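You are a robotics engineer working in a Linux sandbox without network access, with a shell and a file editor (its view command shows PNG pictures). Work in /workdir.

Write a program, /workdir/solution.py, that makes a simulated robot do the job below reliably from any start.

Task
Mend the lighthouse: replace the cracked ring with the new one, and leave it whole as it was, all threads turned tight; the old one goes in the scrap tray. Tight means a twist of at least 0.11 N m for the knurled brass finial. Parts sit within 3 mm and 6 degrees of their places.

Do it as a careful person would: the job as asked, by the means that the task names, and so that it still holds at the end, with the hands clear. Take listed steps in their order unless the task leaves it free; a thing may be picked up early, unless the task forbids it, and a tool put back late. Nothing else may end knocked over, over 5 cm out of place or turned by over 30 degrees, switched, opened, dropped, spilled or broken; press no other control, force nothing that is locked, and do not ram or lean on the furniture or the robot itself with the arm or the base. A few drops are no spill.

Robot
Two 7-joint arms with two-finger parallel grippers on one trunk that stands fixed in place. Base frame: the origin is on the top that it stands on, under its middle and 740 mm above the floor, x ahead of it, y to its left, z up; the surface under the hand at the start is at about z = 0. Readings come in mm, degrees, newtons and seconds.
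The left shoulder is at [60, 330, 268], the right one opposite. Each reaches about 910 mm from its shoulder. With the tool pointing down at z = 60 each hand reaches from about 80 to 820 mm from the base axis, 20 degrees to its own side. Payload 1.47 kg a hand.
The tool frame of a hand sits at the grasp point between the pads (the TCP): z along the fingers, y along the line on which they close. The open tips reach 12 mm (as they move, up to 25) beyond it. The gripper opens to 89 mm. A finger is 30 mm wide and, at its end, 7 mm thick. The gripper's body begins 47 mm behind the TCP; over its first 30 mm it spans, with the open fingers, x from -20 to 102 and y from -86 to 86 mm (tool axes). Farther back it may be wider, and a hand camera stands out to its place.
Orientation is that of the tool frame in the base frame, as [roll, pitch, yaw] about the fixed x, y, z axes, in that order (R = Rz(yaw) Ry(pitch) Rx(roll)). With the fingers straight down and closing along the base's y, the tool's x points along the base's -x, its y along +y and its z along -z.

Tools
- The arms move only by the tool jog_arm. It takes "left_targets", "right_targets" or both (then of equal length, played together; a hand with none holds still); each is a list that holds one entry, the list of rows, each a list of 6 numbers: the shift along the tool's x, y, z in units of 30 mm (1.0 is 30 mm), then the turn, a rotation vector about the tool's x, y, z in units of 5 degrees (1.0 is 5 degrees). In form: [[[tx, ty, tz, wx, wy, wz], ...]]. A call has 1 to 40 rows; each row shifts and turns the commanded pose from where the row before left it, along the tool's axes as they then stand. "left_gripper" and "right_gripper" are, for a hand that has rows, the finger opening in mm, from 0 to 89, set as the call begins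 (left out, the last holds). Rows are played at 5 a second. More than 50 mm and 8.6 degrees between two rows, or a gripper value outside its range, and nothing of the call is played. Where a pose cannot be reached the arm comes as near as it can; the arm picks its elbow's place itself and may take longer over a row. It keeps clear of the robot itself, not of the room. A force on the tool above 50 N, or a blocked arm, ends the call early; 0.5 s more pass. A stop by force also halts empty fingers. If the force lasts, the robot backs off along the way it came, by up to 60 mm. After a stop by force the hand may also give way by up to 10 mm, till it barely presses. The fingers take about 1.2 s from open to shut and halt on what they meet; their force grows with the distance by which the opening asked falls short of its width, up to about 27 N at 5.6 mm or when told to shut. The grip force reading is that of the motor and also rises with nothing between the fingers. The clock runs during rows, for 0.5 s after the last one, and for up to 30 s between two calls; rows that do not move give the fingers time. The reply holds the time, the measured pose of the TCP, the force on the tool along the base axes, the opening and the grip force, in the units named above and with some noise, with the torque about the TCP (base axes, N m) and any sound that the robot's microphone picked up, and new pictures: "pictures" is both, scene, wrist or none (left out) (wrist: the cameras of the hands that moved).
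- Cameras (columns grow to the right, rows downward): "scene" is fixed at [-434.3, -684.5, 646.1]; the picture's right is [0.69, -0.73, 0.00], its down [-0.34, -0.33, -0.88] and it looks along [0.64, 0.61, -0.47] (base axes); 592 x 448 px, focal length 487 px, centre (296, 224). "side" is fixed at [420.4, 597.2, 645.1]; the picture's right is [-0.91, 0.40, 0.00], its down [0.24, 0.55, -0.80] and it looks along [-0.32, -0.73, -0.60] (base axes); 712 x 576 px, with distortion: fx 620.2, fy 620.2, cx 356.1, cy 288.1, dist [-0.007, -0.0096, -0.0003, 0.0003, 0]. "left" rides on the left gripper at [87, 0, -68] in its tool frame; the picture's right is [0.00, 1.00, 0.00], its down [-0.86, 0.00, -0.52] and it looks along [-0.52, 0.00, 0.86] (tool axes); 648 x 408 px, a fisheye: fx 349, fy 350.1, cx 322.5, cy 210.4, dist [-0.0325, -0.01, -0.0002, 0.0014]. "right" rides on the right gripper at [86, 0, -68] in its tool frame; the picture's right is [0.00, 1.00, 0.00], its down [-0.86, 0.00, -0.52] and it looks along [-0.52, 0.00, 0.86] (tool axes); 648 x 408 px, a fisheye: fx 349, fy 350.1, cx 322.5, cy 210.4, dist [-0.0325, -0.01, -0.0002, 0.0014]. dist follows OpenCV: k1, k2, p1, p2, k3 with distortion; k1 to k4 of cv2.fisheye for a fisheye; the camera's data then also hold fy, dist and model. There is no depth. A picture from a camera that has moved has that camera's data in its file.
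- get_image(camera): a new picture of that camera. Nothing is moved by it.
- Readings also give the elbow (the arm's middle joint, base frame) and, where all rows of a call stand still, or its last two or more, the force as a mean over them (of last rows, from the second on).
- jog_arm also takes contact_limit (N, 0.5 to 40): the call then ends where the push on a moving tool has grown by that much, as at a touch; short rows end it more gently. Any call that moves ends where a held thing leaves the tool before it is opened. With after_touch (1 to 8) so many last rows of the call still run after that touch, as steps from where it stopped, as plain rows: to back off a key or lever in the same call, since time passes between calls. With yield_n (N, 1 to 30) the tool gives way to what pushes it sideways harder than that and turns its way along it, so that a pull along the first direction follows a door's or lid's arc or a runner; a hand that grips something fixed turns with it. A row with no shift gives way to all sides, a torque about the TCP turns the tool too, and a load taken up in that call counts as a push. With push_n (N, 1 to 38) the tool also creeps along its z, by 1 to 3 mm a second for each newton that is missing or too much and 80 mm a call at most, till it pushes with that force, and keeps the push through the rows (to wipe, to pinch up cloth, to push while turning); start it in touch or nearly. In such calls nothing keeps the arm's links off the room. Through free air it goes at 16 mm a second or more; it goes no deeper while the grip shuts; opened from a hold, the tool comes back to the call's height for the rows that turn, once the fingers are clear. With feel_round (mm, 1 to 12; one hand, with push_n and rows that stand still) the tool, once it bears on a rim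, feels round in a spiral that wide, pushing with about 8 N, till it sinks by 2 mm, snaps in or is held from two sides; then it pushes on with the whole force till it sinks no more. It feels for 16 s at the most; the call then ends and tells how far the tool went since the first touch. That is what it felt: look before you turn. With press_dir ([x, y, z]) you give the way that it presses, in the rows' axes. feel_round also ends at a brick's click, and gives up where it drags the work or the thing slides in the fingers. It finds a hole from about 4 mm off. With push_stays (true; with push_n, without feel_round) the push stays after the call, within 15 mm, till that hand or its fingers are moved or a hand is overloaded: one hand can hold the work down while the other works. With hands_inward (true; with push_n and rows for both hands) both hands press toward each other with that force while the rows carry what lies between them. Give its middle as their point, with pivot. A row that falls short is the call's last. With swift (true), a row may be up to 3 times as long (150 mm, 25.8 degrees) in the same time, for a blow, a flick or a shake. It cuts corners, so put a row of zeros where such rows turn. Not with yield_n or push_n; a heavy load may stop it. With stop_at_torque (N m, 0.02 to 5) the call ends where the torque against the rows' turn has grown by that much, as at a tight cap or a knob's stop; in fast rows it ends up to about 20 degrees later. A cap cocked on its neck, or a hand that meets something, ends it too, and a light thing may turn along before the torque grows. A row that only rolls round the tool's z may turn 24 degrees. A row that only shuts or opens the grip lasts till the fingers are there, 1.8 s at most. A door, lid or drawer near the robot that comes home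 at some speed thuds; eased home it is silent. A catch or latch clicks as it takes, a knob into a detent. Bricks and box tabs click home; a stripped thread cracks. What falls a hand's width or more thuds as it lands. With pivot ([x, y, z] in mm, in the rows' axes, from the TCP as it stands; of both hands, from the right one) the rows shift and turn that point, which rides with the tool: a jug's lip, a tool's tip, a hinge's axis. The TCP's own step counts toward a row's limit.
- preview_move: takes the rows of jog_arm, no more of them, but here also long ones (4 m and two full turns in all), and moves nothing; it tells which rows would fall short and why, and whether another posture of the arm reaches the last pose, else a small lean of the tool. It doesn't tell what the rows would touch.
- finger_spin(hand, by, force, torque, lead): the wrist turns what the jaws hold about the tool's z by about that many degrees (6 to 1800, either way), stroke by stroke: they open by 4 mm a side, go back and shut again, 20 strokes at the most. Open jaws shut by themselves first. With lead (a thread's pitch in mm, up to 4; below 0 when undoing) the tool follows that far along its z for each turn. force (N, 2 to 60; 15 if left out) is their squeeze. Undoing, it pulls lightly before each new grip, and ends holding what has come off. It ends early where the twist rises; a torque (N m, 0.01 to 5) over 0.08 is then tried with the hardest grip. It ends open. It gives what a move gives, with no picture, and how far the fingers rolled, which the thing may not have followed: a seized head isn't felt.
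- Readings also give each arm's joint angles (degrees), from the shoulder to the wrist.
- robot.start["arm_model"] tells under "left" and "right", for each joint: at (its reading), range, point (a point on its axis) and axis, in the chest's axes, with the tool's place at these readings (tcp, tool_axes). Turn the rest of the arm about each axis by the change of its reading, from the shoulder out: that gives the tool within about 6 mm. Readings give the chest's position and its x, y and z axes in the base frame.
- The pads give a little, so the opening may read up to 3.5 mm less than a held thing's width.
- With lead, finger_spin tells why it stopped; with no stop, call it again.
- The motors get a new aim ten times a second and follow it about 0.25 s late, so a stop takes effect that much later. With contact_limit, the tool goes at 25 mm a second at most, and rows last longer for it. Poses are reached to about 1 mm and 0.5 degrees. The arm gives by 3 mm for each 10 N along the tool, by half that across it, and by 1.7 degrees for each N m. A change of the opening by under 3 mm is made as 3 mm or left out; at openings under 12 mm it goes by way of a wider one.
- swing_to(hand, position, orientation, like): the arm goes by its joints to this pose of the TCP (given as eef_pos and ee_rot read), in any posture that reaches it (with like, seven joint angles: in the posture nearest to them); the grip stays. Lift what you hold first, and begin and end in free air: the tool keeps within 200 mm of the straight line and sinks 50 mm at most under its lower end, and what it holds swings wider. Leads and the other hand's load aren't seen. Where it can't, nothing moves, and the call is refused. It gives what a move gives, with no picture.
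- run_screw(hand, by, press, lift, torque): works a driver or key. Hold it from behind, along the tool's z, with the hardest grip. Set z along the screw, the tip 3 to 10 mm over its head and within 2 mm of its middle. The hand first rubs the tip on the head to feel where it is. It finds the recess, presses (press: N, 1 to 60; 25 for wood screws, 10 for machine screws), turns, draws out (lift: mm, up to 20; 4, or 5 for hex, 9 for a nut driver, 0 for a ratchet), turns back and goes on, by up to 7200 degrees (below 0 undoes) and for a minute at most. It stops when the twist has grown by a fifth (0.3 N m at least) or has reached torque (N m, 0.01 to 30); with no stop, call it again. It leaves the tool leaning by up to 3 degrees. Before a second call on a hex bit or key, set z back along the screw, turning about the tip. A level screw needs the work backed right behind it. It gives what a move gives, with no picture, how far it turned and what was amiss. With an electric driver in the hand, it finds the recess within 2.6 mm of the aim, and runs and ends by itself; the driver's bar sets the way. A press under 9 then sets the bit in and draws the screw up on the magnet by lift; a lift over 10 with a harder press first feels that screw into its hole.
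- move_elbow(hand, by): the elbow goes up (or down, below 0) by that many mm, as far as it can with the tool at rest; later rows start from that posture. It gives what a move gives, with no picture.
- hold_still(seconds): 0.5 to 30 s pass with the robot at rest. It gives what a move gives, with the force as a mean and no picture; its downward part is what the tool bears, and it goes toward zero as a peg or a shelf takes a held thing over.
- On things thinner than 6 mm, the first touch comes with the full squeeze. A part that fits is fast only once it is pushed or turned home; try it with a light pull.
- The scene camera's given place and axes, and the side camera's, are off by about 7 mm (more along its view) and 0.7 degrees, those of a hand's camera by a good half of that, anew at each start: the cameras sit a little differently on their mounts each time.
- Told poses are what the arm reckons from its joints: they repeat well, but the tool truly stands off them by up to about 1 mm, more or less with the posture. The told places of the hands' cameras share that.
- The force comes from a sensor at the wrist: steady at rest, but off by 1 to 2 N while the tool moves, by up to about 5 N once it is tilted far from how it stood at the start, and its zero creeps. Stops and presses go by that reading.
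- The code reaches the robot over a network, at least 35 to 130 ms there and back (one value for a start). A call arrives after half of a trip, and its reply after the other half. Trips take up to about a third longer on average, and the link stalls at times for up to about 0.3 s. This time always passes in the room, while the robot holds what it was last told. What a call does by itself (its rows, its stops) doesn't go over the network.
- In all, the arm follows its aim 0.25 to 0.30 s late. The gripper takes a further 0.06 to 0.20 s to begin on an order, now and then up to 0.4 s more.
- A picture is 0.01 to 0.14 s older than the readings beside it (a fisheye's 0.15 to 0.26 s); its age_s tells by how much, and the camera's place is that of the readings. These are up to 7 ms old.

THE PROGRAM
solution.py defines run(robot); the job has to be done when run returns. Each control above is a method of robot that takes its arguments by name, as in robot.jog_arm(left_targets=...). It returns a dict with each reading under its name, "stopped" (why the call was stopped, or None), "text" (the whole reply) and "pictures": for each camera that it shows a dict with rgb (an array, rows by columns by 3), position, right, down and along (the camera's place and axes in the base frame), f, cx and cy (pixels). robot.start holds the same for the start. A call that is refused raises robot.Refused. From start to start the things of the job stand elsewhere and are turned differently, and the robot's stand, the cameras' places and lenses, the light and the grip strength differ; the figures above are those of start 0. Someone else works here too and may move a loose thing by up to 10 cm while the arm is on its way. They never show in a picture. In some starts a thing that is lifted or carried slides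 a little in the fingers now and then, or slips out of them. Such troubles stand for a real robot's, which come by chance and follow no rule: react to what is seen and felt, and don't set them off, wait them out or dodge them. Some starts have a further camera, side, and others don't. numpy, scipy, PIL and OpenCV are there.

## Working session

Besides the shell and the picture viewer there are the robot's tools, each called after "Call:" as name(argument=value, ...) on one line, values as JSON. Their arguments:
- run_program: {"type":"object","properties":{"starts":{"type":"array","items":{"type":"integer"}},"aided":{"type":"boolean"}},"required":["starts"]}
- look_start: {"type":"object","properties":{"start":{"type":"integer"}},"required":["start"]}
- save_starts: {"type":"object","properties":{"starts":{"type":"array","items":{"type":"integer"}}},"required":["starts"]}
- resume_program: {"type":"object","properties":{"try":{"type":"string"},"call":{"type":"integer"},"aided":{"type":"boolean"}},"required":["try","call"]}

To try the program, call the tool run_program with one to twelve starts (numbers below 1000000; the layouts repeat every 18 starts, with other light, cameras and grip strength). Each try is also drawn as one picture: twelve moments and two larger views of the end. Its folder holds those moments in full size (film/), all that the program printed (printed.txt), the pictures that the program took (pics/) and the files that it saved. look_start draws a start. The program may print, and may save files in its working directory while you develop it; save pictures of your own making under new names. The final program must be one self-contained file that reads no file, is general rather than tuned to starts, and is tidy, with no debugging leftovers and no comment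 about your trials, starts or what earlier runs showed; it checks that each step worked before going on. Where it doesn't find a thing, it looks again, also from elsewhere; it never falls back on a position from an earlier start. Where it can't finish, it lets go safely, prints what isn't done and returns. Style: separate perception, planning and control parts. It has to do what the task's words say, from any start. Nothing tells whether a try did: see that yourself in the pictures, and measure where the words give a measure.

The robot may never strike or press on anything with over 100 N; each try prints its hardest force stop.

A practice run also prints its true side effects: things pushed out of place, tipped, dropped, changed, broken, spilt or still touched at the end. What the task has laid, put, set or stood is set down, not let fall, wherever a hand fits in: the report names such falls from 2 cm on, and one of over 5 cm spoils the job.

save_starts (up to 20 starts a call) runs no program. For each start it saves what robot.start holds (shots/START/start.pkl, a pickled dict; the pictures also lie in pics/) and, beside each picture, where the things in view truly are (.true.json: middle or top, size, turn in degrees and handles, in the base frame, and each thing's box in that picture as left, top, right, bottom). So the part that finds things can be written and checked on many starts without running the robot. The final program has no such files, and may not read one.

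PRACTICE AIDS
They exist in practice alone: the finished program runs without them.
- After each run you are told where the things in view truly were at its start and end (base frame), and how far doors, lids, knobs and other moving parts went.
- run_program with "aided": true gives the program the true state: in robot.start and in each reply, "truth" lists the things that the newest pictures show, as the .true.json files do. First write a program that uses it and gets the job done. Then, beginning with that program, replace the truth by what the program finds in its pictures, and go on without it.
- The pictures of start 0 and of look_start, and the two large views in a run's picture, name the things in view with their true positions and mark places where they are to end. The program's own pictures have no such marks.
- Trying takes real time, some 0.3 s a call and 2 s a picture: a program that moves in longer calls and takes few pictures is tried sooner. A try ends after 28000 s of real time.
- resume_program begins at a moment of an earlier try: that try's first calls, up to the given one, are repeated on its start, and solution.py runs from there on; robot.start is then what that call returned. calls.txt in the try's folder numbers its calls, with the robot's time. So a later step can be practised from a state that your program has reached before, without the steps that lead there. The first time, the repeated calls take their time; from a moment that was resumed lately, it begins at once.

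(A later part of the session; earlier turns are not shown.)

```bash
cd /workdir && cat src/a_head.py src/b_models.py src/e_arm.py
```

```text
"""Mend the lighthouse: swap the cracked ring for the new one and screw the finial tight.

The file has four parts: the models of the things, perception, planning and control.
Lengths are in mm and angles in degrees, in the base frame unless a name says otherwise.
"""
import heapq
from contextlib import contextmanager
from dataclasses import dataclass, replace

import cv2
import numpy as np
from scipy.optimize import least_squares
from scipy.spatial.transform import Rotation

UP = np.array([0.0, 0.0, 1.0])


class Trouble(Exception):
    """A step did not work out."""


def wrap(angle, period=360.0):
    return (angle + period / 2) % period - period / 2


def heading(angle):
    """Level unit vector (or vectors) at this azimuth."""
    a = np.radians(angle)
    return np.stack([np.cos(a), np.sin(a), np.zeros_like(a)], -1)


def azimuth(v):
    return np.degrees(np.arctan2(v[..., 1], v[..., 0]))


def unit(v):
    return v / np.maximum(np.linalg.norm(v, axis=-1, keepdims=True), 1e-9)


def at(xy, z):
    return np.array([xy[0], xy[1], z], float)


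def gap(a, b):
    """Level distance between two places."""
    return float(np.hypot(a[0] - b[0], a[1] - b[1]))


def circle(radius, z=0.0, n=48):
    return radius * heading(np.arange(n) * 360.0 / n) + z * UP


def turned(angle):
    return Rotation.from_euler('z', angle, degrees=True).as_matrix()


def frame_along(axis):
    """A rotation whose z is this axis."""
    side = unit(np.cross([0.0, 1.0, 0.0] if abs(axis[1]) < 0.9 else [1.0, 0.0, 0.0], axis))
    return np.column_stack([side, np.cross(axis, side), axis])


# ======================================================================================
# Models of the things
# ======================================================================================

@dataclass(frozen=True)
class Shape:
    """A round thing as the camera sees it; profiles are (radius, height) pairs."""
    colour: str
    profile: tuple            # outline of the coloured body
    marks: tuple = ()         # circles that show on its top
    framed: bool = False      # pale trim lies round the colour, so its edges are told by hue
    flats: tuple = (0, 0)     # half lengths of the straight sides of an oblong thing
    bare: float = 0.0         # radius within which the colour is missing

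    @property
    def radius(self):
        return max(r for r, _ in self.profile) + min(self.flats)

    @property
    def height(self):
        return max(z for _, z in self.profile)

    def body(self):
        points = np.vstack([circle(r, z, 90) for r, z in self.profile])
        return points + np.sign(points) * at(self.flats, 0)

    def resting(self, place, lean, yaw):
        """Origin and axes of the thing when it rests at this place, leaning toward yaw."""
        frame = Rotation.from_euler('yz', [lean, yaw], degrees=True).as_matrix()
        if not lean:
            return place, frame
        return place - at(self.height / 2 * frame[:, 2], (self.body() @ frame[2]).min()), frame


@dataclass(frozen=True)
class Kind:
    """A part of the lighthouse and the way in which it is held."""
    shape: Shape
    seat: float               # height of its underside in the finished lighthouse
    width: float              # finger opening when it is held
    grip: tuple               # middle of its underside in the tool frame: x, z
    tilt: float = 0.0         # lean of the hand while the part is upright
    period: float = 360.0     # turn after which it looks the same
    spare: float = 16.0       # how much wider than it the fingers open to take it
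    shallow: tuple = ()       # tilts of the hand for grips that get it out of a tight spot
    rests: tuple = (0, 90)    # leans at which it may come to lie after a fall
    squeeze: float = 0.0      # opening asked to carry it; shutting on a pointed top would shoot it out


SEA = Shape('blue', ((69.9, 9.8),), bare=56)
TRAY = Shape('grey', ((8, 25),), framed=True, flats=(57, 47))
RING = Kind(Shape('red', ((27.5, 0), (23.5, 30)), ((23.5, 30), (3.5, 30))),
            seat=52, width=52.5, grip=(-7.5, 29.9), tilt=-30, period=90, spare=20,
            shallow=(0, -20, 20), rests=(0, 97.6, 180))
GALLERY = Kind(Shape('dark', ((26, 0), (28.8, 2.3), (28.6, 20)), ((3.5, 7.4),)),
               seat=82, width=57.5, grip=(0, 24.4))
LANTERN = Kind(Shape('yellow', ((17.3, 4.8), (16.8, 28)), ((16.8, 28), (3.5, 28)), framed=True),
               seat=89, width=34.9, grip=(0, 39.4))
ROOF = Kind(Shape('green', ((23.9, 0), (23.9, 9), (6, 20)), ((23.9, 9), (3.5, 20))),
            seat=117, width=47.7, grip=(0, 24.7), rests=(0, 90, 148, 180), squeeze=44.5)
FINIAL = Kind(Shape('yellow', ((11.2, 4.1), (11.2, 14.1), (0.3, 22)), ((11.2, 14.1),)),
              seat=137, width=22.9, grip=(0, 27.5), rests=(0, 90, 144), squeeze=20.2)

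ROCK_STEPS = ((75, 12), (57, 26))           # radius and height of its rim and of its island
ROD_TOP = 146.0
THREAD_PITCH, THREAD_START = 1.0, 143.0     # the finial's underside lies there before it is screwed on
TIGHT = 0.11                  # N m
TRAY_FLOOR = 4.0
WINDOW_HEIGHTS = np.arange(12.0, 18.5)
TILTS = (-60.0, 25.0)         # between these the hand's body stays off the table


def hand_frame(az, tilt):
    """Tool axes with the fingers down and the camera toward az; tilt leans the wrist that way."""
    return Rotation.from_euler('yxz', [-tilt, 180, az], degrees=True).as_matrix()


@dataclass(frozen=True)
class Stance:
    """A pose of the tool. az is not wrapped: less the arm's bearing, it is the wrist's roll."""
    point: np.ndarray
    az: float
    tilt: float = 0.0

    @property
    def frame(self):
        return hand_frame(self.az, self.tilt)

    @property
    def wrist(self):
        return self.point - 200 * self.frame[:, 2]

    def shifted(self, by):
        return replace(self, point=self.point + by)

    def at_height(self, z):
        return replace(self, point=at(self.point, z))


@dataclass(frozen=True)
class Hold:
    """How a part lies in the fingers."""
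    kind: Kind
    offset: np.ndarray        # middle of its underside, in the tool frame
    tilt: float               # of the hand, at which the part is upright
    lean: float = 0.0         # of a fallen part where it is taken or set down, toward the camera's side

    @staticmethod
    def usual(kind):
        return Hold(kind, np.array([kind.grip[0], 0, kind.grip[1]]), kind.tilt)

    @staticmethod
    def shallow(kind, tilt):
        """With the finger tips high enough to pass over the rim of the rock."""
        tips = ROCK_STEPS[0][1] + 2 + 15 * abs(np.sin(np.radians(tilt)))
        return Hold(kind, tip_reach(kind.width) * UP - tips * hand_frame(0, tilt)[2], tilt)

    @staticmethod
    def sideways(kind, lean, tilt):
        """Of a fallen part, by its widest belt; None where the pads do not get down to that."""
        origin, frame = kind.shape.resting(np.zeros(3), lean, 0)
        belt = origin + frame[:, 2] * np.mean([z for r, z in kind.shape.profile if r > 0.8 * kind.shape.radius])
        hand, aside = hand_frame(0, tilt), -4 * np.sign(lean)
        depth = min((belt[2] - 2 - 15 * abs(hand[2, 0]) - aside * hand[2, 0]) / -hand[2, 2], 10)
        offset = (origin - belt) @ hand + [aside, 0, tip_reach(kind.width) - depth]
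        return Hold(kind, offset, tilt - lean, lean) if depth >= 4 else None

    def righted(self):
        """The hold for setting a fallen part down on its next rest toward upright, and the lean that is left over."""
        due = np.sign(self.lean) * (self.kind.rests[1] if abs(self.lean) > self.kind.rests[1] else 0)
        lean = np.clip(self.tilt + due, *TILTS) - self.tilt
        return replace(self, lean=lean), abs(lean - due)

    def clears_rod(self):
        """Whether the rod's tip misses the palm while the part is on its seat."""
        x, _, z = self.offset + (ROD_TOP - self.kind.seat) * hand_frame(0, self.tilt)[2]
        return z > -46 or x > 32

    def pose(self, origin, frame):
        """Origin and axes of the part, given those of the tool."""
        return origin + frame @ self.offset, frame @ hand_frame(0, self.tilt).T

    def stance(self, place, az):
        """The stance in which the part rests at this place."""
        origin = self.kind.shape.resting(place, self.lean, az)[0] if self.lean else place
        return Stance(origin - hand_frame(az, self.tilt + self.lean) @ self.offset, az, self.tilt + self.lean)

    def taken(self, place, origin, frame):
        """The hold that comes about when a tool at this pose shuts on a part at this place."""
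        return self.righted()[0] if self.lean else replace(self, offset=(place - origin) @ frame * [1, 0, 1])


def tip_reach(opening):
    """How far the finger tips stand out beyond the TCP."""
    return 12.7 + 55 * (np.sqrt(1 - ((opening / 2 - 8.9) / 55) ** 2) - 0.7643)


def finger_pieces(opening):
    """Corners of the fingers and their links in the tool frame, as convex pieces."""
    tip = tip_reach(opening)
    pad = ((15, 0, tip), (15, 8, tip), (15, 0, tip - 42), (15, 11, tip - 42))
    shank = ((9, 8, tip - 8), (11, 20, tip - 38), (11, 0, -47), (11, 22, -47))
    link = ((13, 0, tip - 42), (13, 24, tip - 42), (13, 0, -47), (13, 44, -47))
    return [np.array([[sx * x, side * (opening / 2 + out), z] for x, out, z in piece for sx in (-1, 1)])
            for piece in (pad, shank, link) for side in (-1, 1)]


def box_points(xs, ys, zs, spacing=22.0):
    lines = [np.linspace(low, high, int(np.ceil((high - low) / spacing)) + 1) for low, high in (xs, ys, zs)]
    return np.stack(np.meshgrid(*lines), -1).reshape(-1, 3)


def hand_points(opening):
    """Points that span the fingers, the gripper, its camera and the wrist, in the tool frame."""
    return np.vstack(finger_pieces(opening)
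                     + [box_points((-20, 20), (-86, 86), (-47, -47)), box_points((40, 104), (-32, 32), (-77, -50))]
                     + [circle(42 if z > -90 else 50, z, 12) for z in range(-76, -260, -25)])


@dataclass(frozen=True)
class Block:
    """Something that the hand keeps clear of: an upright cylinder or a rounded box."""
    place: np.ndarray         # middle of its underside
    radius: float
    height: float
    flats: tuple = (0, 0)
    yaw: float = 0.0

    def level_distance(self, points):
        q = (points - self.place) @ turned(self.yaw) if self.yaw else points - self.place
        return np.linalg.norm(np.maximum(abs(q[..., :2]) - self.flats, 0), axis=-1) - self.radius

    def distance(self, points):
        level = self.level_distance(points)
        upright = abs(points[..., 2] - self.place[2] - self.height / 2) - self.height / 2
        return np.hypot(np.maximum(level, 0), np.maximum(upright, 0)) + np.minimum(np.maximum(level, upright), 0)


SHOULDERS = {'left': at((60, 330), 0), 'right': at((60, -330), 0)}
ROBOT_BLOCKS = [Block(at((0, 0), 0), 45, 80), Block(at((-18, 0), 80), 4, 20, (92, 24))] \
    + [Block(at((-9 - 18 * k, 0), 100 + 75 * k), 20, 75) for k in range(4)] \
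    + [Block(shoulder, 62, 330) for shoulder in SHOULDERS.values()]
# ======================================================================================
# Control: one arm
# ======================================================================================

STILL = [0.0] * 6
SIDE_STIFFNESS, PUSH_STIFFNESS = 6.7, 3.4     # of the arm, N per mm


class Arm:
    """Moves one arm, and keeps its readings and what it holds."""

    def __init__(self, robot, side):
        self.robot, self.side, self.shoulder = robot, side, SHOULDERS[side]
        self.reply = robot.start
        self.camera = Camera(robot.start['pictures'][side], self.origin, self.frame)
        self.chain = Chain(robot.start['arm_model'][side], np.array(robot.start['chest position']))
        self.part = self.hold = None
        self.relaying = False  # the part is to be set down and taken anew
        self.taken_at = 0.0   # the hand's azimuth when it took the part
        self.way_out = None   # the stance to back off to, while the hand is in among things
        self.free_force = self._read('contact_force')

    # ---- readings

    def _read(self, name):
        return np.array(self.reply[f'{self.side}_{name}'], float)

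    @property
    def origin(self):
        return self._read('eef_pos')

    @property
    def frame(self):
        return Rotation.from_euler('xyz', self._read('ee_rot'), degrees=True).as_matrix()

    @property
    def opening(self):
        return float(self._read('opening'))

    @property
    def joints(self):
        return self._read('joint angles')

    @property
    def elbow(self):
        return self._read('elbow')

    @property
    def push(self):
        """The force on the tool, less what it read in free air."""
        return self._read('contact_force') - self.free_force

    def bearing(self, point):
        return float(azimuth(point - self.shoulder))

    @property
    def stance(self):
        frame = self.frame
        az = azimuth(np.cross(UP, frame[:, 1]))
        about = self.bearing(self.origin) + self.joints[6] * np.sign(self.shoulder[1])
        tilt = np.degrees(np.arctan2(-frame[:, 2] @ heading(az), -frame[2, 2]))
        return Stance(self.origin, about + wrap(az - about), tilt)

    def grips(self, kind, slack=4.5):
        """Whether the fingers press on such a part; slack is how much further they may have shut."""
        return -slack < self.opening - kind.width < 6 and self._read('finger_force') > 3

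    def height_for(self, z):
        """The height of the TCP at which the held part's underside is at z."""
        return z - (self.frame @ self.hold.offset)[2]

    def part_with(self, where):
        """Note where and which way round the held part leaves the hand; returns it."""
        part, self.part = self.part, None
        part.where, part.twist = where, part.twist + self.stance.az - self.taken_at
        part.shaken = part.shaken or where == 'lost'
        part.place = at(self.hold.pose(self.origin, self.frame)[0], TRAY_FLOOR if where == 'tray' else 0)
        return part

    # ---- moves

    def _turn_to(self, stance):
        return float(np.degrees(Rotation.from_matrix(self.frame.T @ stance.frame).magnitude()))

    def _rows(self, stances):
        rows, origin, frame = [], self.origin, self.frame
        for stance in stances:
            turn = Rotation.from_matrix(frame.T @ stance.frame).as_rotvec(degrees=True)
            rows.append(np.r_[(stance.point - origin) @ frame / 30, turn / 5].tolist())
            origin, frame = stance.point, stance.frame
        return rows

    def _play(self, rows, opening=None, **stops):
        """Play rows; tells whether they were stopped."""
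        if opening is not None:
            stops[f'{self.side}_gripper'] = float(np.clip(opening, 0, 89))
        self.reply = self.robot.jog_arm(**{f'{self.side}_targets': [rows]}, **stops)
        if self.part and not self.grips(self.part.kind):
            self.relaying = True
            if not self.grips(self.part.kind, self.part.kind.width / 2):
                raise Trouble(f'the {self.part_with("lost").name} has left the fingers')
        return bool(self.reply['stopped'])

    def reaches(self, stances):
        rows = self._rows(way(self.shoulder, [self.stance] + stances, 70, 20))
        reply = self.robot.preview_move(**{f'{self.side}_targets': [rows[:40]]})
        return 'fall short' not in reply['text']

    def _follow(self, stances, step, opening=None, **stops):
        """Move through stances; tells whether the tool was stopped or fell short."""
        straighten = [self.stance] if self._turn_to(self.stance) > 2 else []
        steps = straighten + way(self.shoulder, [self.stance] + stances, step, 7.5)
        for k in range(0, len(steps), 38):
            if self._play(self._rows(steps[k:k + 38]) + [STILL] * 2 * (k + 38 >= len(steps)), opening, **stops):
                return True
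        return np.linalg.norm(self.origin - stances[-1].point) > 6 or self._turn_to(stances[-1]) > 4

    def go(self, stances, opening=None):
        """Move through free air; an arm that meets something goes back a good bit of the way it came."""
        start = self.stance
        if self._follow(stances, 30 if self.part else 40, opening):
            self.wait(1.0)
            passed = [start] + way(self.shoulder, [start] + stances, 30, 7.5)
            k = int(np.argmin([np.linalg.norm(s.point - self.origin) + 4 * self._turn_to(s) for s in passed]))
            self._follow(passed[max(k - 8, 0):max(k, 1)][::-1], 30)
            raise Trouble(f'the {self.side} arm was stopped on its way')

    def feel(self, goal, step=5.0, limit=5.0):
        """Move slowly toward a stance; tells whether the tool touched something."""
        return self._follow([goal], step, contact_limit=limit)

    def trim(self, goal, within=0.7):
        """Make up for the small error with which the arm lands."""
        for _ in range(2):
            if np.linalg.norm(self.origin - goal.point) > within:
                self.go([goal])

    def relieve(self, keep=0.5):
        """Give way to the push on the tool, but for a light press downward."""
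        self.wait()
        for _ in range(2):
            push = self.push
            shift = at(push / SIDE_STIFFNESS, max(push[2] - keep, 0) / PUSH_STIFFNESS)
            if np.linalg.norm(shift) < 0.25:
                break
            self._play([np.r_[np.clip(shift, -4, 4) @ self.frame / 30, 0, 0, 0].tolist()] + [STILL] * 2)

    def slide(self, z, step, most=8.0):
        """Move straight up or down along the rod, giving way where it rubs; tells whether z was reached.

        Where the hand gets no further it tries again with more force, up to most.
        """
        limit = 3.5
        for _ in range(12):
            last = self.origin[2]
            if not self.feel(self.stance.at_height(z), step, limit):
                return True
            stuck = abs(self.origin[2] - last) < 1.0
            self.relieve()
            limit, step = limit + 2 * stuck, min(step, 2.5)
            if limit > most:
                break
        return False

    def lift_elbow(self):
        """The elbow drifts sideways as the hand moves about; this brings it back over the arm."""
        stance, bearing = self.stance, self.bearing(self.origin)
        aside = (self.elbow - self.shoulder) @ heading(bearing + 90)
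        if abs(aside) > 35 and abs(stance.tilt) < 5 and abs(stance.az - bearing) < 45:
            self.reply = self.robot.move_elbow(hand=self.side, by=300)

    def roll(self, angle, rise=0.0, opening=None, step=20.5, **stops):
        """Set the fingers, then turn the hand about its own axis by this much azimuth while it rises."""
        count = max(1, int(np.ceil(abs(angle) / step)))
        row = [0, 0, -rise / count / 30, 0, 0, -angle / count / 5]
        return self._play([STILL] * 2 * (opening is not None) + [row] * count + [STILL] * 2, opening, **stops)

    def set_fingers(self, opening):
        self._play([STILL] * 2, opening)

    def shut_on(self, kind):
        """Grip such a part firmly; tells whether there is one between the fingers."""
        self.set_fingers(kind.squeeze)
        if self.grips(kind) and self._read('finger_force') < 12:
            self.set_fingers(0)
            self.set_fingers(kind.squeeze)
        return self.grips(kind)

    def wait(self, seconds=0.5):
        self.reply = self.robot.hold_still(seconds=seconds)

    def look(self):
        """A picture with the arm at rest in free air."""
        self.wait()
        self.free_force = self._read('contact_force')
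        rgb = self.robot.get_image(camera=self.side)['pictures'][self.side]['rgb']
        return View(np.asarray(rgb), self.camera, self.origin, self.frame, self.opening)
```

```bash
cd /workdir && cat src/d_plan.py
```

```text
# ======================================================================================
# Planning
# ======================================================================================

LOW_WAY, HIGH_WAY, REST_HEIGHT = 225.0, 345.0, 400.0    # heights of the TCP on its way
TALLEST = 290.0                                         # unknown things are taken to be this tall
FREE_ROUND = 540.0                                      # farther from the robot they may be walls
MOST_ROLL = 145.0                                       # of the wrist, either way
MOST_REACH = 730.0                                      # from the shoulder to the wrist


@dataclass(eq=False)
class Thing:
    """What is known of a thing: where is 'rod', 'table', 'tray', 'hand' or 'lost'."""
    name: str
    shape: Shape
    where: str = 'lost'
    place: np.ndarray = None  # middle of its underside, as last known
    kind: Kind = None         # of a part of the lighthouse
    yaw: float = 0.0          # of the tray, or that toward which a fallen part leans
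    lean: float = 0.0
    twist: float = 0.0        # how far a part is turned from the way it belongs
    shaken: bool = False      # it may have tipped over since it was last seen
    relays: int = 0           # how often it has been set down only to be taken anew

    def block(self):
        radius, height = self.shape.radius - min(self.shape.flats), self.shape.height
        if self.lean % 180:
            return Block(self.place, np.hypot(radius, height / 2), 2 * radius)
        return Block(self.place, radius, height, self.shape.flats, self.yaw)


def new_part(name, kind, where):
    return Thing(name, kind.shape, where, kind=kind)


class Scene:
    """The things of the job and the table round them."""

    def __init__(self):
        self.rock, self.tray = Thing('lighthouse', SEA), Thing('scrap tray', TRAY)
        self.old, self.new = new_part('cracked ring', RING, 'rod'), new_part('new ring', RING, 'lost')
        self.upper = [new_part(name, kind, 'rod') for name, kind in
                      (('gallery', GALLERY), ('lantern', LANTERN), ('roof', ROOF), ('finial', FINIAL))]
        self.finial = self.upper[-1]
        self.parts = [self.old, self.new] + self.upper
        self.table = TableMap()
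        self.shunned = []     # spots that turned out to be taken

    def seat(self, part):
        return at(self.rock.place, part.kind.seat)

    def place_of(self, part):
        return self.seat(part) if part.where == 'rod' else part.place

    def stack(self):
        return [part for part in self.parts if part.where == 'rod']

    def blocks(self, without=()):
        blocks = ROBOT_BLOCKS + self.shunned
        if self.rock.place is not None and self.rock not in without:
            top = max([RING.seat] + [p.kind.seat + p.shape.height for p in self.stack()])
            blocks = blocks + [Block(self.rock.place, radius, height)
                               for radius, height in (*ROCK_STEPS, (33, top), (14, ROD_TOP))]
        return blocks + [thing.block() for thing in [self.tray] + self.parts
                         if thing.where in ('table', 'tray') and thing not in without]

    def neighbours(self, part):
        """The loose parts that stand close enough to keep the fingers from this one, nearest first."""
        loose = [other for other in self.parts if other is not part and other.where in ('table', 'tray')]
        return sorted((other for other in loose if gap(other.place, self.place_of(part)) < 100),
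                      key=lambda other: gap(other.place, self.place_of(part)))

    def in_tray(self, place):
        return self.tray.where == 'table' and self.tray.block().level_distance(place) < -8

    def room(self):
        """A plan of the distance to what has not been seen as table or as a known thing."""
        return self.table.room([(b.place, b.radius + np.hypot(*b.flats) + 35) for b in self.blocks()])


def hidden(eye, place, blocks=ROBOT_BLOCKS):
    """Whether one of these blocks stands at a place, or between it and a camera."""
    line = np.linspace(eye, place + 15 * UP, 24)
    return min(block.distance(line).min() for block in blocks) < 8


def farthest(z):
    """How far from its shoulder a wrist reaches at this height."""
    return np.sqrt(MOST_REACH ** 2 - (z - 170) ** 2)


def raised(shoulder, stance, z, reach):
    """The stance lifted to a height and drawn in, so that the wrist stays within reach."""
    stance = stance.at_height(max(z, stance.point[2]))
    beyond = gap(stance.wrist, shoulder) - min(reach, farthest(stance.wrist[2]))
    return stance.shifted(-max(beyond, 0) * heading(azimuth(stance.wrist - shoulder)))


def trespass(free):
    """The cost of having this little room to an unknown area, which may be the space under a leaning thing."""
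    return np.interp(free, (-60, -20, 10), (14, 2, 0))


def parallax(place, eye, other_eye):
    """The angle between two lines of sight to a place."""
    return np.degrees(np.arccos(min(unit(eye - place) @ unit(other_eye - place), 1.0)))


def way(shoulder, stances, step, turn):
    """Stances at short intervals along a way through these, swinging round the shoulder."""
    ends = np.array([[azimuth(s.point - shoulder), gap(s.point, shoulder), s.point[2], s.az, s.tilt]
                     for s in stances])
    steps = []
    for first, last in zip(ends, ends[1:]):
        change = last - first
        length = np.linalg.norm([np.radians(change[0]) * max(first[1], last[1]), *change[1:3]])
        count = int(np.ceil(max(length / step, np.hypot(*change[3:]) / turn)))
        steps += [Stance(shoulder + radius * heading(bearing) + z * UP, az, tilt)
                  for bearing, radius, z, az, tilt in np.linspace(first, last, count + 1)[1:]]
    return steps or list(stances[-1:])


class Chain:
    """The links of an arm. It follows its tool by the least motion of the joints, so its elbow can be foreseen."""

    def __init__(self, model, chest):
        self.zero, self.limits = np.array(model['at']), np.transpose(model['range'])
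        self.points, self.axes = chest + model['point'], unit(np.array(model['axis']))
        self.tcp, self.tool = chest + model['tcp'], np.transpose(model['tool_axes'])

    def pose(self, joints):
        """A point on each joint's axis, those axes, and the origin and axes of the tool."""
        own_turns = Rotation.from_rotvec(self.axes * (joints - self.zero)[:, None], degrees=True).as_matrix()
        turn, shift, points, axes = np.eye(3), np.zeros(3), [], []
        for own, point, axis in zip(own_turns, self.points, self.axes):
            points.append(turn @ point + shift)
            axes.append(turn @ axis)
            turn = turn @ own
            shift = points[-1] - turn @ point
        return np.array(points), np.array(axes), turn @ self.tcp + shift, turn @ self.tool

    def follow(self, joints, stances):
        """For each stance in turn: the joints, points from the elbow to the wrist, and how far the tool stays off."""
        track = []
        points, axes, origin, frame = self.pose(joints)
        for stance in stances:
            for _ in range(2):
                rates = np.vstack([np.cross(axes, origin - points).T / 1000, axes.T])
                due = np.r_[(stance.point - origin) / 1000, Rotation.from_matrix(stance.frame @ frame.T).as_rotvec()]
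                step = rates.T @ np.linalg.solve(rates @ rates.T + 1e-5 * np.eye(6), due)
                joints = np.clip(joints + np.degrees(step), *self.limits)
                points, axes, origin, frame = self.pose(joints)
            track.append((joints, np.linspace(points[3], points[5], 8), np.linalg.norm(stance.point - origin)))
        return [np.array(column) for column in zip(*track)]


@dataclass(frozen=True, eq=False)
class Visit:
    """How a hand goes in to a place: from ready, in free air, to goal, where it may roll by sweep."""
    arm: object
    place: np.ndarray
    ready: Stance
    goal: Stance
    hold: Hold = None
    sweep: float = 0.0
    cost: float = 0.0

    @property
    def eye(self):
        """Where the camera is while the hand stands ready."""
        return self.ready.point + self.ready.frame @ self.arm.camera.place

    def stances(self):
        rolled = [replace(self.goal, az=self.goal.az + self.sweep * share) for share in (0.5, 1)]
        return [self.ready, self.goal] + (rolled if self.sweep else [])


def make_visit(arm, place, where, hold, az, sweep=0.0):
    """Onto the rod the hand goes straight down, onto the table along its fingers."""
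    goal = hold.stance(place, az)
    back = (ROD_TOP + 24 - place[2]) * UP if where == 'rod' else -105 * goal.frame[:, 2]
    return Visit(arm, place, goal.shifted(back), goal, hold, sweep)


class Planner:
    """Chooses the arm, the way round of its hand and the spots where parts are parked."""

    def __init__(self, scene, arms, can_do):
        """can_do tells whether an arm reaches all through a visit."""
        self.scene, self.arms, self.can_do = scene, arms, can_do
        self.failed = []      # visits that went wrong, to be done in another way if there is one

    def blocks(self, arm, without=()):
        """What this arm keeps clear of: the scene, and the other hand at rest."""
        rests = [self.resting(other) for other in self.arms if other is not arm]
        return self.scene.blocks(without) + [Block(s.point + 20 * heading(s.az) - 25 * UP, 100, 300) for s in rests]

    # ---- costs

    @staticmethod
    def stretch(arm, wrists):
        """How awkward these places of its wrist are for the arm."""
        reach, across = (np.linalg.norm((wrists - arm.shoulder * [1, side, 1])[..., :2], axis=-1) for side in (1, -1))
        cost = ((reach - 400) / 250) ** 2 + 2 * ramp(reach, 260, 160) \
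            + 1.5 * ramp(across, 300, 235) + 18 * ramp(across, 235, 195)
        return np.where(reach > farthest(wrists[..., 2]), np.inf, cost)

    def strain(self, arm, stance):
        roll = abs(stance.az - arm.bearing(stance.point))
        return np.inf if roll > MOST_ROLL else 0.6 * (roll / 90) ** 2 + self.stretch(arm, stance.wrist)

    @staticmethod
    def crowding(stance, cloud, blocks, room):
        """How near the hand comes to known things, and how much of it hangs low or far out over unknown ones."""
        points = stance.point + cloud @ stance.frame.T
        clearance = min(block.distance(points).min() for block in blocks)
        exposed = (points[:, 2] < TALLEST) | (np.linalg.norm(points[:, :2], axis=1) > FREE_ROUND)
        free = np.where(exposed, read_plan(room, points), np.inf)
        return np.inf if clearance < 0 else \
            5 * ramp(clearance, 35, 0) ** 2 + 12 * ramp(free, 40, 0).mean() + trespass(free.min())

    def posture_cost(self, visit, room):
        """The cost of joints near their ends, of a forearm low over unknown things and of a stray elbow.

        No camera watches the room behind and beside the robot, and a wall may be close.
        """
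        arm = visit.arm
        route = self.route(arm, visit.ready)
        coming = way(arm.shoulder, [arm.stance] + route, 50, 12)
        joints, forearms, misses = arm.chain.follow(arm.joints, coming + way(arm.shoulder, visit.stances(), 50, 12))
        sag = 50 * ramp(abs(visit.goal.tilt), 30, 55)      # of the wrist's motor, while the hand leans far over
        low = forearms[forearms[..., 2] - sag < TALLEST]
        elbows = np.vstack([arm.elbow, forearms[:, 0]])
        outside = np.maximum((elbows - arm.shoulder) * [-1, np.sign(arm.shoulder[1]), 0], 0)
        stray = np.interp(np.linalg.norm(outside, axis=1), (130, 200, 260, 300), (0, 5, 6, 20))
        to_go = np.minimum(joints - arm.chain.limits[0], arm.chain.limits[1] - joints)[len(coming) // 2:].min()
        jerk = abs(np.diff(joints, axis=0)).max()
        return stray[len(coming):].max() + stray.max() - stray[0] \
            + trespass(read_plan(room, low).min(initial=99) - 25 - sag / 2) \
            + 4 * ramp(to_go, 10, 0) + 2 * ramp(jerk, 25, 60) + 8 * ramp(misses.max(), 3, 12)

    def failures(self, visit):
        return sum(f.arm is visit.arm and gap(f.place, visit.place) < 25 and abs(f.goal.az - visit.goal.az) < 25
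                   for f in self.failed)

    def priced(self, visits, opening, without, extra=lambda visit: 0.0):
        """The visits that seem possible, cheapest first."""
        cloud, room = hand_points(opening), self.scene.room()
        blocks = {arm: self.blocks(arm, without) for arm in self.arms}
        priced = []
        for visit in visits:
            arm = visit.arm
            cost = max(self.strain(arm, s) for s in visit.stances()) + 5 * self.failures(visit) ** 2 + extra(visit)
            if cost < np.inf:
                cost += max(self.crowding(s, cloud, blocks[arm], room) for s in visit.stances()) \
                    + 8 * hidden(visit.eye, visit.place)
            if cost < np.inf:
                priced.append(replace(visit, cost=cost))
        return sorted(priced, key=lambda visit: visit.cost)

    @staticmethod
    def azimuths(arm, place, step=10):
        return arm.bearing(place) + np.arange(-140, 141, step)

    @staticmethod
    def changing_to(arm):
        return (0 if arm.camera.calibrated else 1.5) + (0.5 if arm.origin[2] > REST_HEIGHT - 20 else 0)

    def choose(self, options, most=np.inf):
        """The cheapest option that can be done, or None; an option is a list of visits and an extra cost."""
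        postures, verdicts, room = {}, {}, self.scene.room()
        queue = sorted((extra + sum(v.cost for v in visits), k, False) for k, (visits, extra) in enumerate(options))
        while queue and queue[0][0] < most and len(verdicts) < 150:
            cost, k, appraised = heapq.heappop(queue)
            visits = options[k][0]
            if not all(verdicts.get(visit, True) for visit in visits):
                continue
            if not appraised:
                postures.update({visit: self.posture_cost(visit, room) for visit in visits if visit not in postures})
                heapq.heappush(queue, (cost + sum(postures[visit] for visit in visits), k, True))
            elif all(verdicts.get(visit) or verdicts.setdefault(visit, self.can_do(visit)) for visit in visits):
                return options[k]
        return None

    def best(self, visits, most=np.inf):
        option = self.choose([([visit], self.changing_to(visit.arm)) for visit in visits], most)
        return option and option[0][0]

    # ---- visits to choose from

    def sweeps(self, arm, place, hold, sense):
        """Visits to the top of the rod in which the hand rolls as far as it may."""
        visits = [make_visit(arm, place, 'rod', hold, az, sense * sweep)
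                  for sweep in (180, 130, 80) for az in self.azimuths(arm, place, 20) + sense * 10]
        return self.priced(visits, 40, [self.scene.rock], lambda visit: (180 - abs(visit.sweep)) / 30)

    def picks(self, arm, part, hold):
        place = self.scene.place_of(part)
        if part is self.scene.finial and part.where == 'rod':
            return self.sweeps(arm, place, hold, +1)
        visits = [make_visit(arm, place, part.where, hold, az) for az in self.azimuths(arm, place)]
        below = {'rod': self.scene.rock, 'tray': self.scene.tray}.get(part.where)
        return self.priced(visits, part.kind.width + part.kind.spare, [part, below])

    def puts(self, arm, part, where, hold):
        """Visits that put a part on the rod or in the tray, whichever way round it comes to lie."""
        scene = self.scene
        if where == 'rod' and not hold.clears_rod():
            return []
        if part is scene.finial:
            return self.sweeps(arm, scene.seat(part), hold, -1)
        place = scene.seat(part) if where == 'rod' else at(scene.tray.place, TRAY_FLOOR)
        visits = [make_visit(arm, place, where, hold, az) for az in self.azimuths(arm, place)]
        return self.priced(visits, part.kind.width + 12, [part, scene.rock if where == 'rod' else scene.tray])

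    def fitting(self, puts, part, where, twist):
        """Those of the puts that leave the part the right way round; twist is its own less the hand's azimuth."""
        if where != 'rod' or part is self.scene.finial:
            return puts
        return [put for put in puts if abs(wrap(put.goal.az + twist, part.kind.period)) <= 5]

    def parking_spots(self, part, users):
        """Spots of bare table near the lighthouse that suit these arms, with their costs."""
        scene = self.scene
        spots = np.round(scene.rock.place) + square(400, 20.0)
        room = read_plan(scene.room(), spots)
        apart = np.min([block.level_distance(spots) for block in scene.blocks([part])], 0)
        cost = np.linalg.norm(spots - scene.rock.place, axis=1) / 90 + 3 * ramp(apart, 115, 55) \
            + 3 * ramp(room, 150, 60) + 3 * ramp(spots[:, 0], 190, 90)
        for user in users:
            cost += 1.5 * self.stretch(user, spots + 330 * UP) \
                + 3 * ramp(np.linalg.norm(spots - user.shoulder, axis=1), 320, 240)
        cost[(room < 55) | (apart < 55) | (read_plan(band_mean(scene.table.bare, 0, 45), spots) < 0.97)] = np.inf
        chosen = []
        while len(chosen) < 10 and cost.min() < np.inf:
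            spot = spots[np.argmin(cost)]
            chosen.append((spot, cost.min()))
            cost[np.linalg.norm(spots - spot, axis=1) < 35] = np.inf
        return chosen

    # ---- choices

    def pick(self, part, where):
        """How to take a part that is to go there, or None; and whether it has to be set down and taken anew."""
        if part.lean:
            return self.righting(part), True
        usual = Hold.usual(part.kind)
        picks = {arm: self.picks(arm, part, usual) for arm in self.arms}
        any_picks = sum(picks.values(), [])
        if part.where != 'rod':
            any_picks += [pick for arm in self.arms for tilt in part.kind.shallow
                          for pick in self.picks(arm, part, Hold.shallow(part.kind, tilt))]
        options = [([pick], self.changing_to(pick.arm) + 60) for pick in any_picks]
        direct = []
        for arm in self.arms if where != 'table' else ():
            puts = self.puts(arm, part, where, usual)
            direct += [([pick, put], self.changing_to(arm)) for pick in picks[arm]
                       for put in self.fitting(puts, part, where, part.twist - pick.goal.az)]
            options += [([pick, put], self.changing_to(pick.arm) + 4 + 12 * part.relays)
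                        for pick in any_picks for put in puts[:4]]
        option = self.choose(direct + options)
        return option and option[0][0], where != 'table' and not any(option is other for other in direct)

    def righting(self, part):
        """How to take a fallen part by its sides, so that tilting the hand brings it toward upright."""
        holds = [Hold.sideways(part.kind, sense * part.lean, tilt)
                 for sense in (1, -1) for tilt in np.arange(TILTS[1], TILTS[0], -10)]
        visits = []
        for hold in filter(lambda hold: hold and hold.righted()[1] < 35, holds):
            for arm in self.arms:
                bearing = arm.bearing(part.place)
                along = bearing + wrap(part.yaw + 180 * (hold.lean < 0) - bearing)
                visits += [make_visit(arm, part.place, part.where, hold, az)
                           for az in ([along] if part.lean % 180 else self.azimuths(arm, part.place, 20))]
        opening = part.kind.width + part.kind.spare
        return self.best(self.priced(visits, opening, [part], lambda visit: visit.hold.righted()[1] / 5))

    def put(self, arm, part, where):
        """How to put the held part on the rod or in the tray, or None."""
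        twist = part.twist - arm.taken_at
        puts = self.fitting(self.puts(arm, part, where, arm.hold), part, where, twist)
        if where == 'rod' and part is not self.scene.finial:
            puts = [replace(make_visit(arm, put.place, where, arm.hold,
                                       put.goal.az - wrap(put.goal.az + twist, part.kind.period)), cost=put.cost)
                    for put in puts]
        return self.best([put for put in puts if self.failures(put) < 2], 22 + 15 * part.relays)

    def park(self, arm, part, for_both=False):
        """How to stand the held part on the table, where this arm or both can take it again."""
        visits = [replace(make_visit(arm, spot, 'table', arm.hold, az), cost=cost)
                  for spot, cost in self.parking_spots(part, self.arms if for_both else [arm])
                  for az in self.azimuths(arm, spot, 20)]
        visit = self.best(self.priced(visits, part.kind.width + 16, [part], lambda visit: visit.cost))
        if visit is None:
            raise Trouble(f'there is no spot to set the {part.name} down')
        return visit

    def sweep(self, arms, sense):
        """How one of these arms rolls its hand round the finial's place."""
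        place, hold = self.scene.seat(self.scene.finial), Hold.usual(FINIAL)
        visit = self.best([visit for arm in arms for visit in self.sweeps(arm, place, hold, sense)])
        if visit is None:
            raise Trouble('no hand can turn above the lighthouse')
        return visit

    def lookout(self, arms, place, z, asides=(0, 60, 120, 180), eyes=()):
        """A stance from which the camera looks down at a place, from another side than these earlier eyes."""
        stances = [(arm, Stance(at(place, z) + aside * heading(az), az))
                   for arm in arms for az in self.azimuths(arm, place, 20) for aside in asides]
        visits = [Visit(arm, place, stance, stance) for arm, stance in stances]
        visits = [visit for visit in visits if all(parallax(place, visit.eye, eye) > 16 for eye in eyes)]
        return self.best(self.priced(visits, 89, (), lambda visit: gap(visit.goal.point, place) / 80))

    def resting(self, arm):
        """High up, ahead of the shoulder or as far outward as leaves room round the lighthouse."""
        for bearing in np.sign(arm.shoulder[1]) * np.array([5.0, 20.0, 35.0]):
            point = arm.shoulder + 340 * heading(bearing) + REST_HEIGHT * UP
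            if self.scene.rock.place is None or gap(point, self.scene.rock.place) > 245:
                break
        return Stance(point, bearing)

    # ---- routes

    def routes(self, arm, goal):
        """Ways to the goal: first those that keep clear of everything, from low to high, then the least tight."""
        start = arm.stance
        cloud = hand_points(arm.opening)
        if arm.part:
            origin, frame = arm.hold.pose(np.zeros(3), np.eye(3))
            cloud = np.vstack([cloud, origin + arm.part.shape.body()[::6] @ frame.T])
        blocks, room = self.blocks(arm), self.scene.room()

        def swept(stances):
            return np.vstack([s.point + cloud @ s.frame.T for s in way(arm.shoulder, stances, 25, 15)])

        def clearances(points):
            return np.array([block.distance(points).min() for block in blocks])

        wanted = np.minimum(clearances(np.vstack([swept([start]), swept([goal])])) - 3, 15)
        tight = []
        for level in (min(start.point[2], goal.point[2], LOW_WAY), 200, LOW_WAY, TALLEST - 45, HIGH_WAY):
            for reach in (np.inf, 420):
                ends = [raised(arm.shoulder, end, level, reach) for end in (start, goal)]
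                across = swept(ends)
                lack = 16 - read_plan(room, across[across[:, 2] < TALLEST]).min(initial=99)
                if lack <= 0 or level == HIGH_WAY:
                    lack = max(wanted - clearances(swept([start] + ends + [goal])))
                    if lack <= 0:
                        yield ends + [goal]
                    else:
                        tight.append((lack, ends + [goal]))
        yield from (stances for _, stances in sorted(tight, key=lambda entry: entry[0]))

    def route(self, arm, goal):
        return next(self.routes(arm, goal))
```

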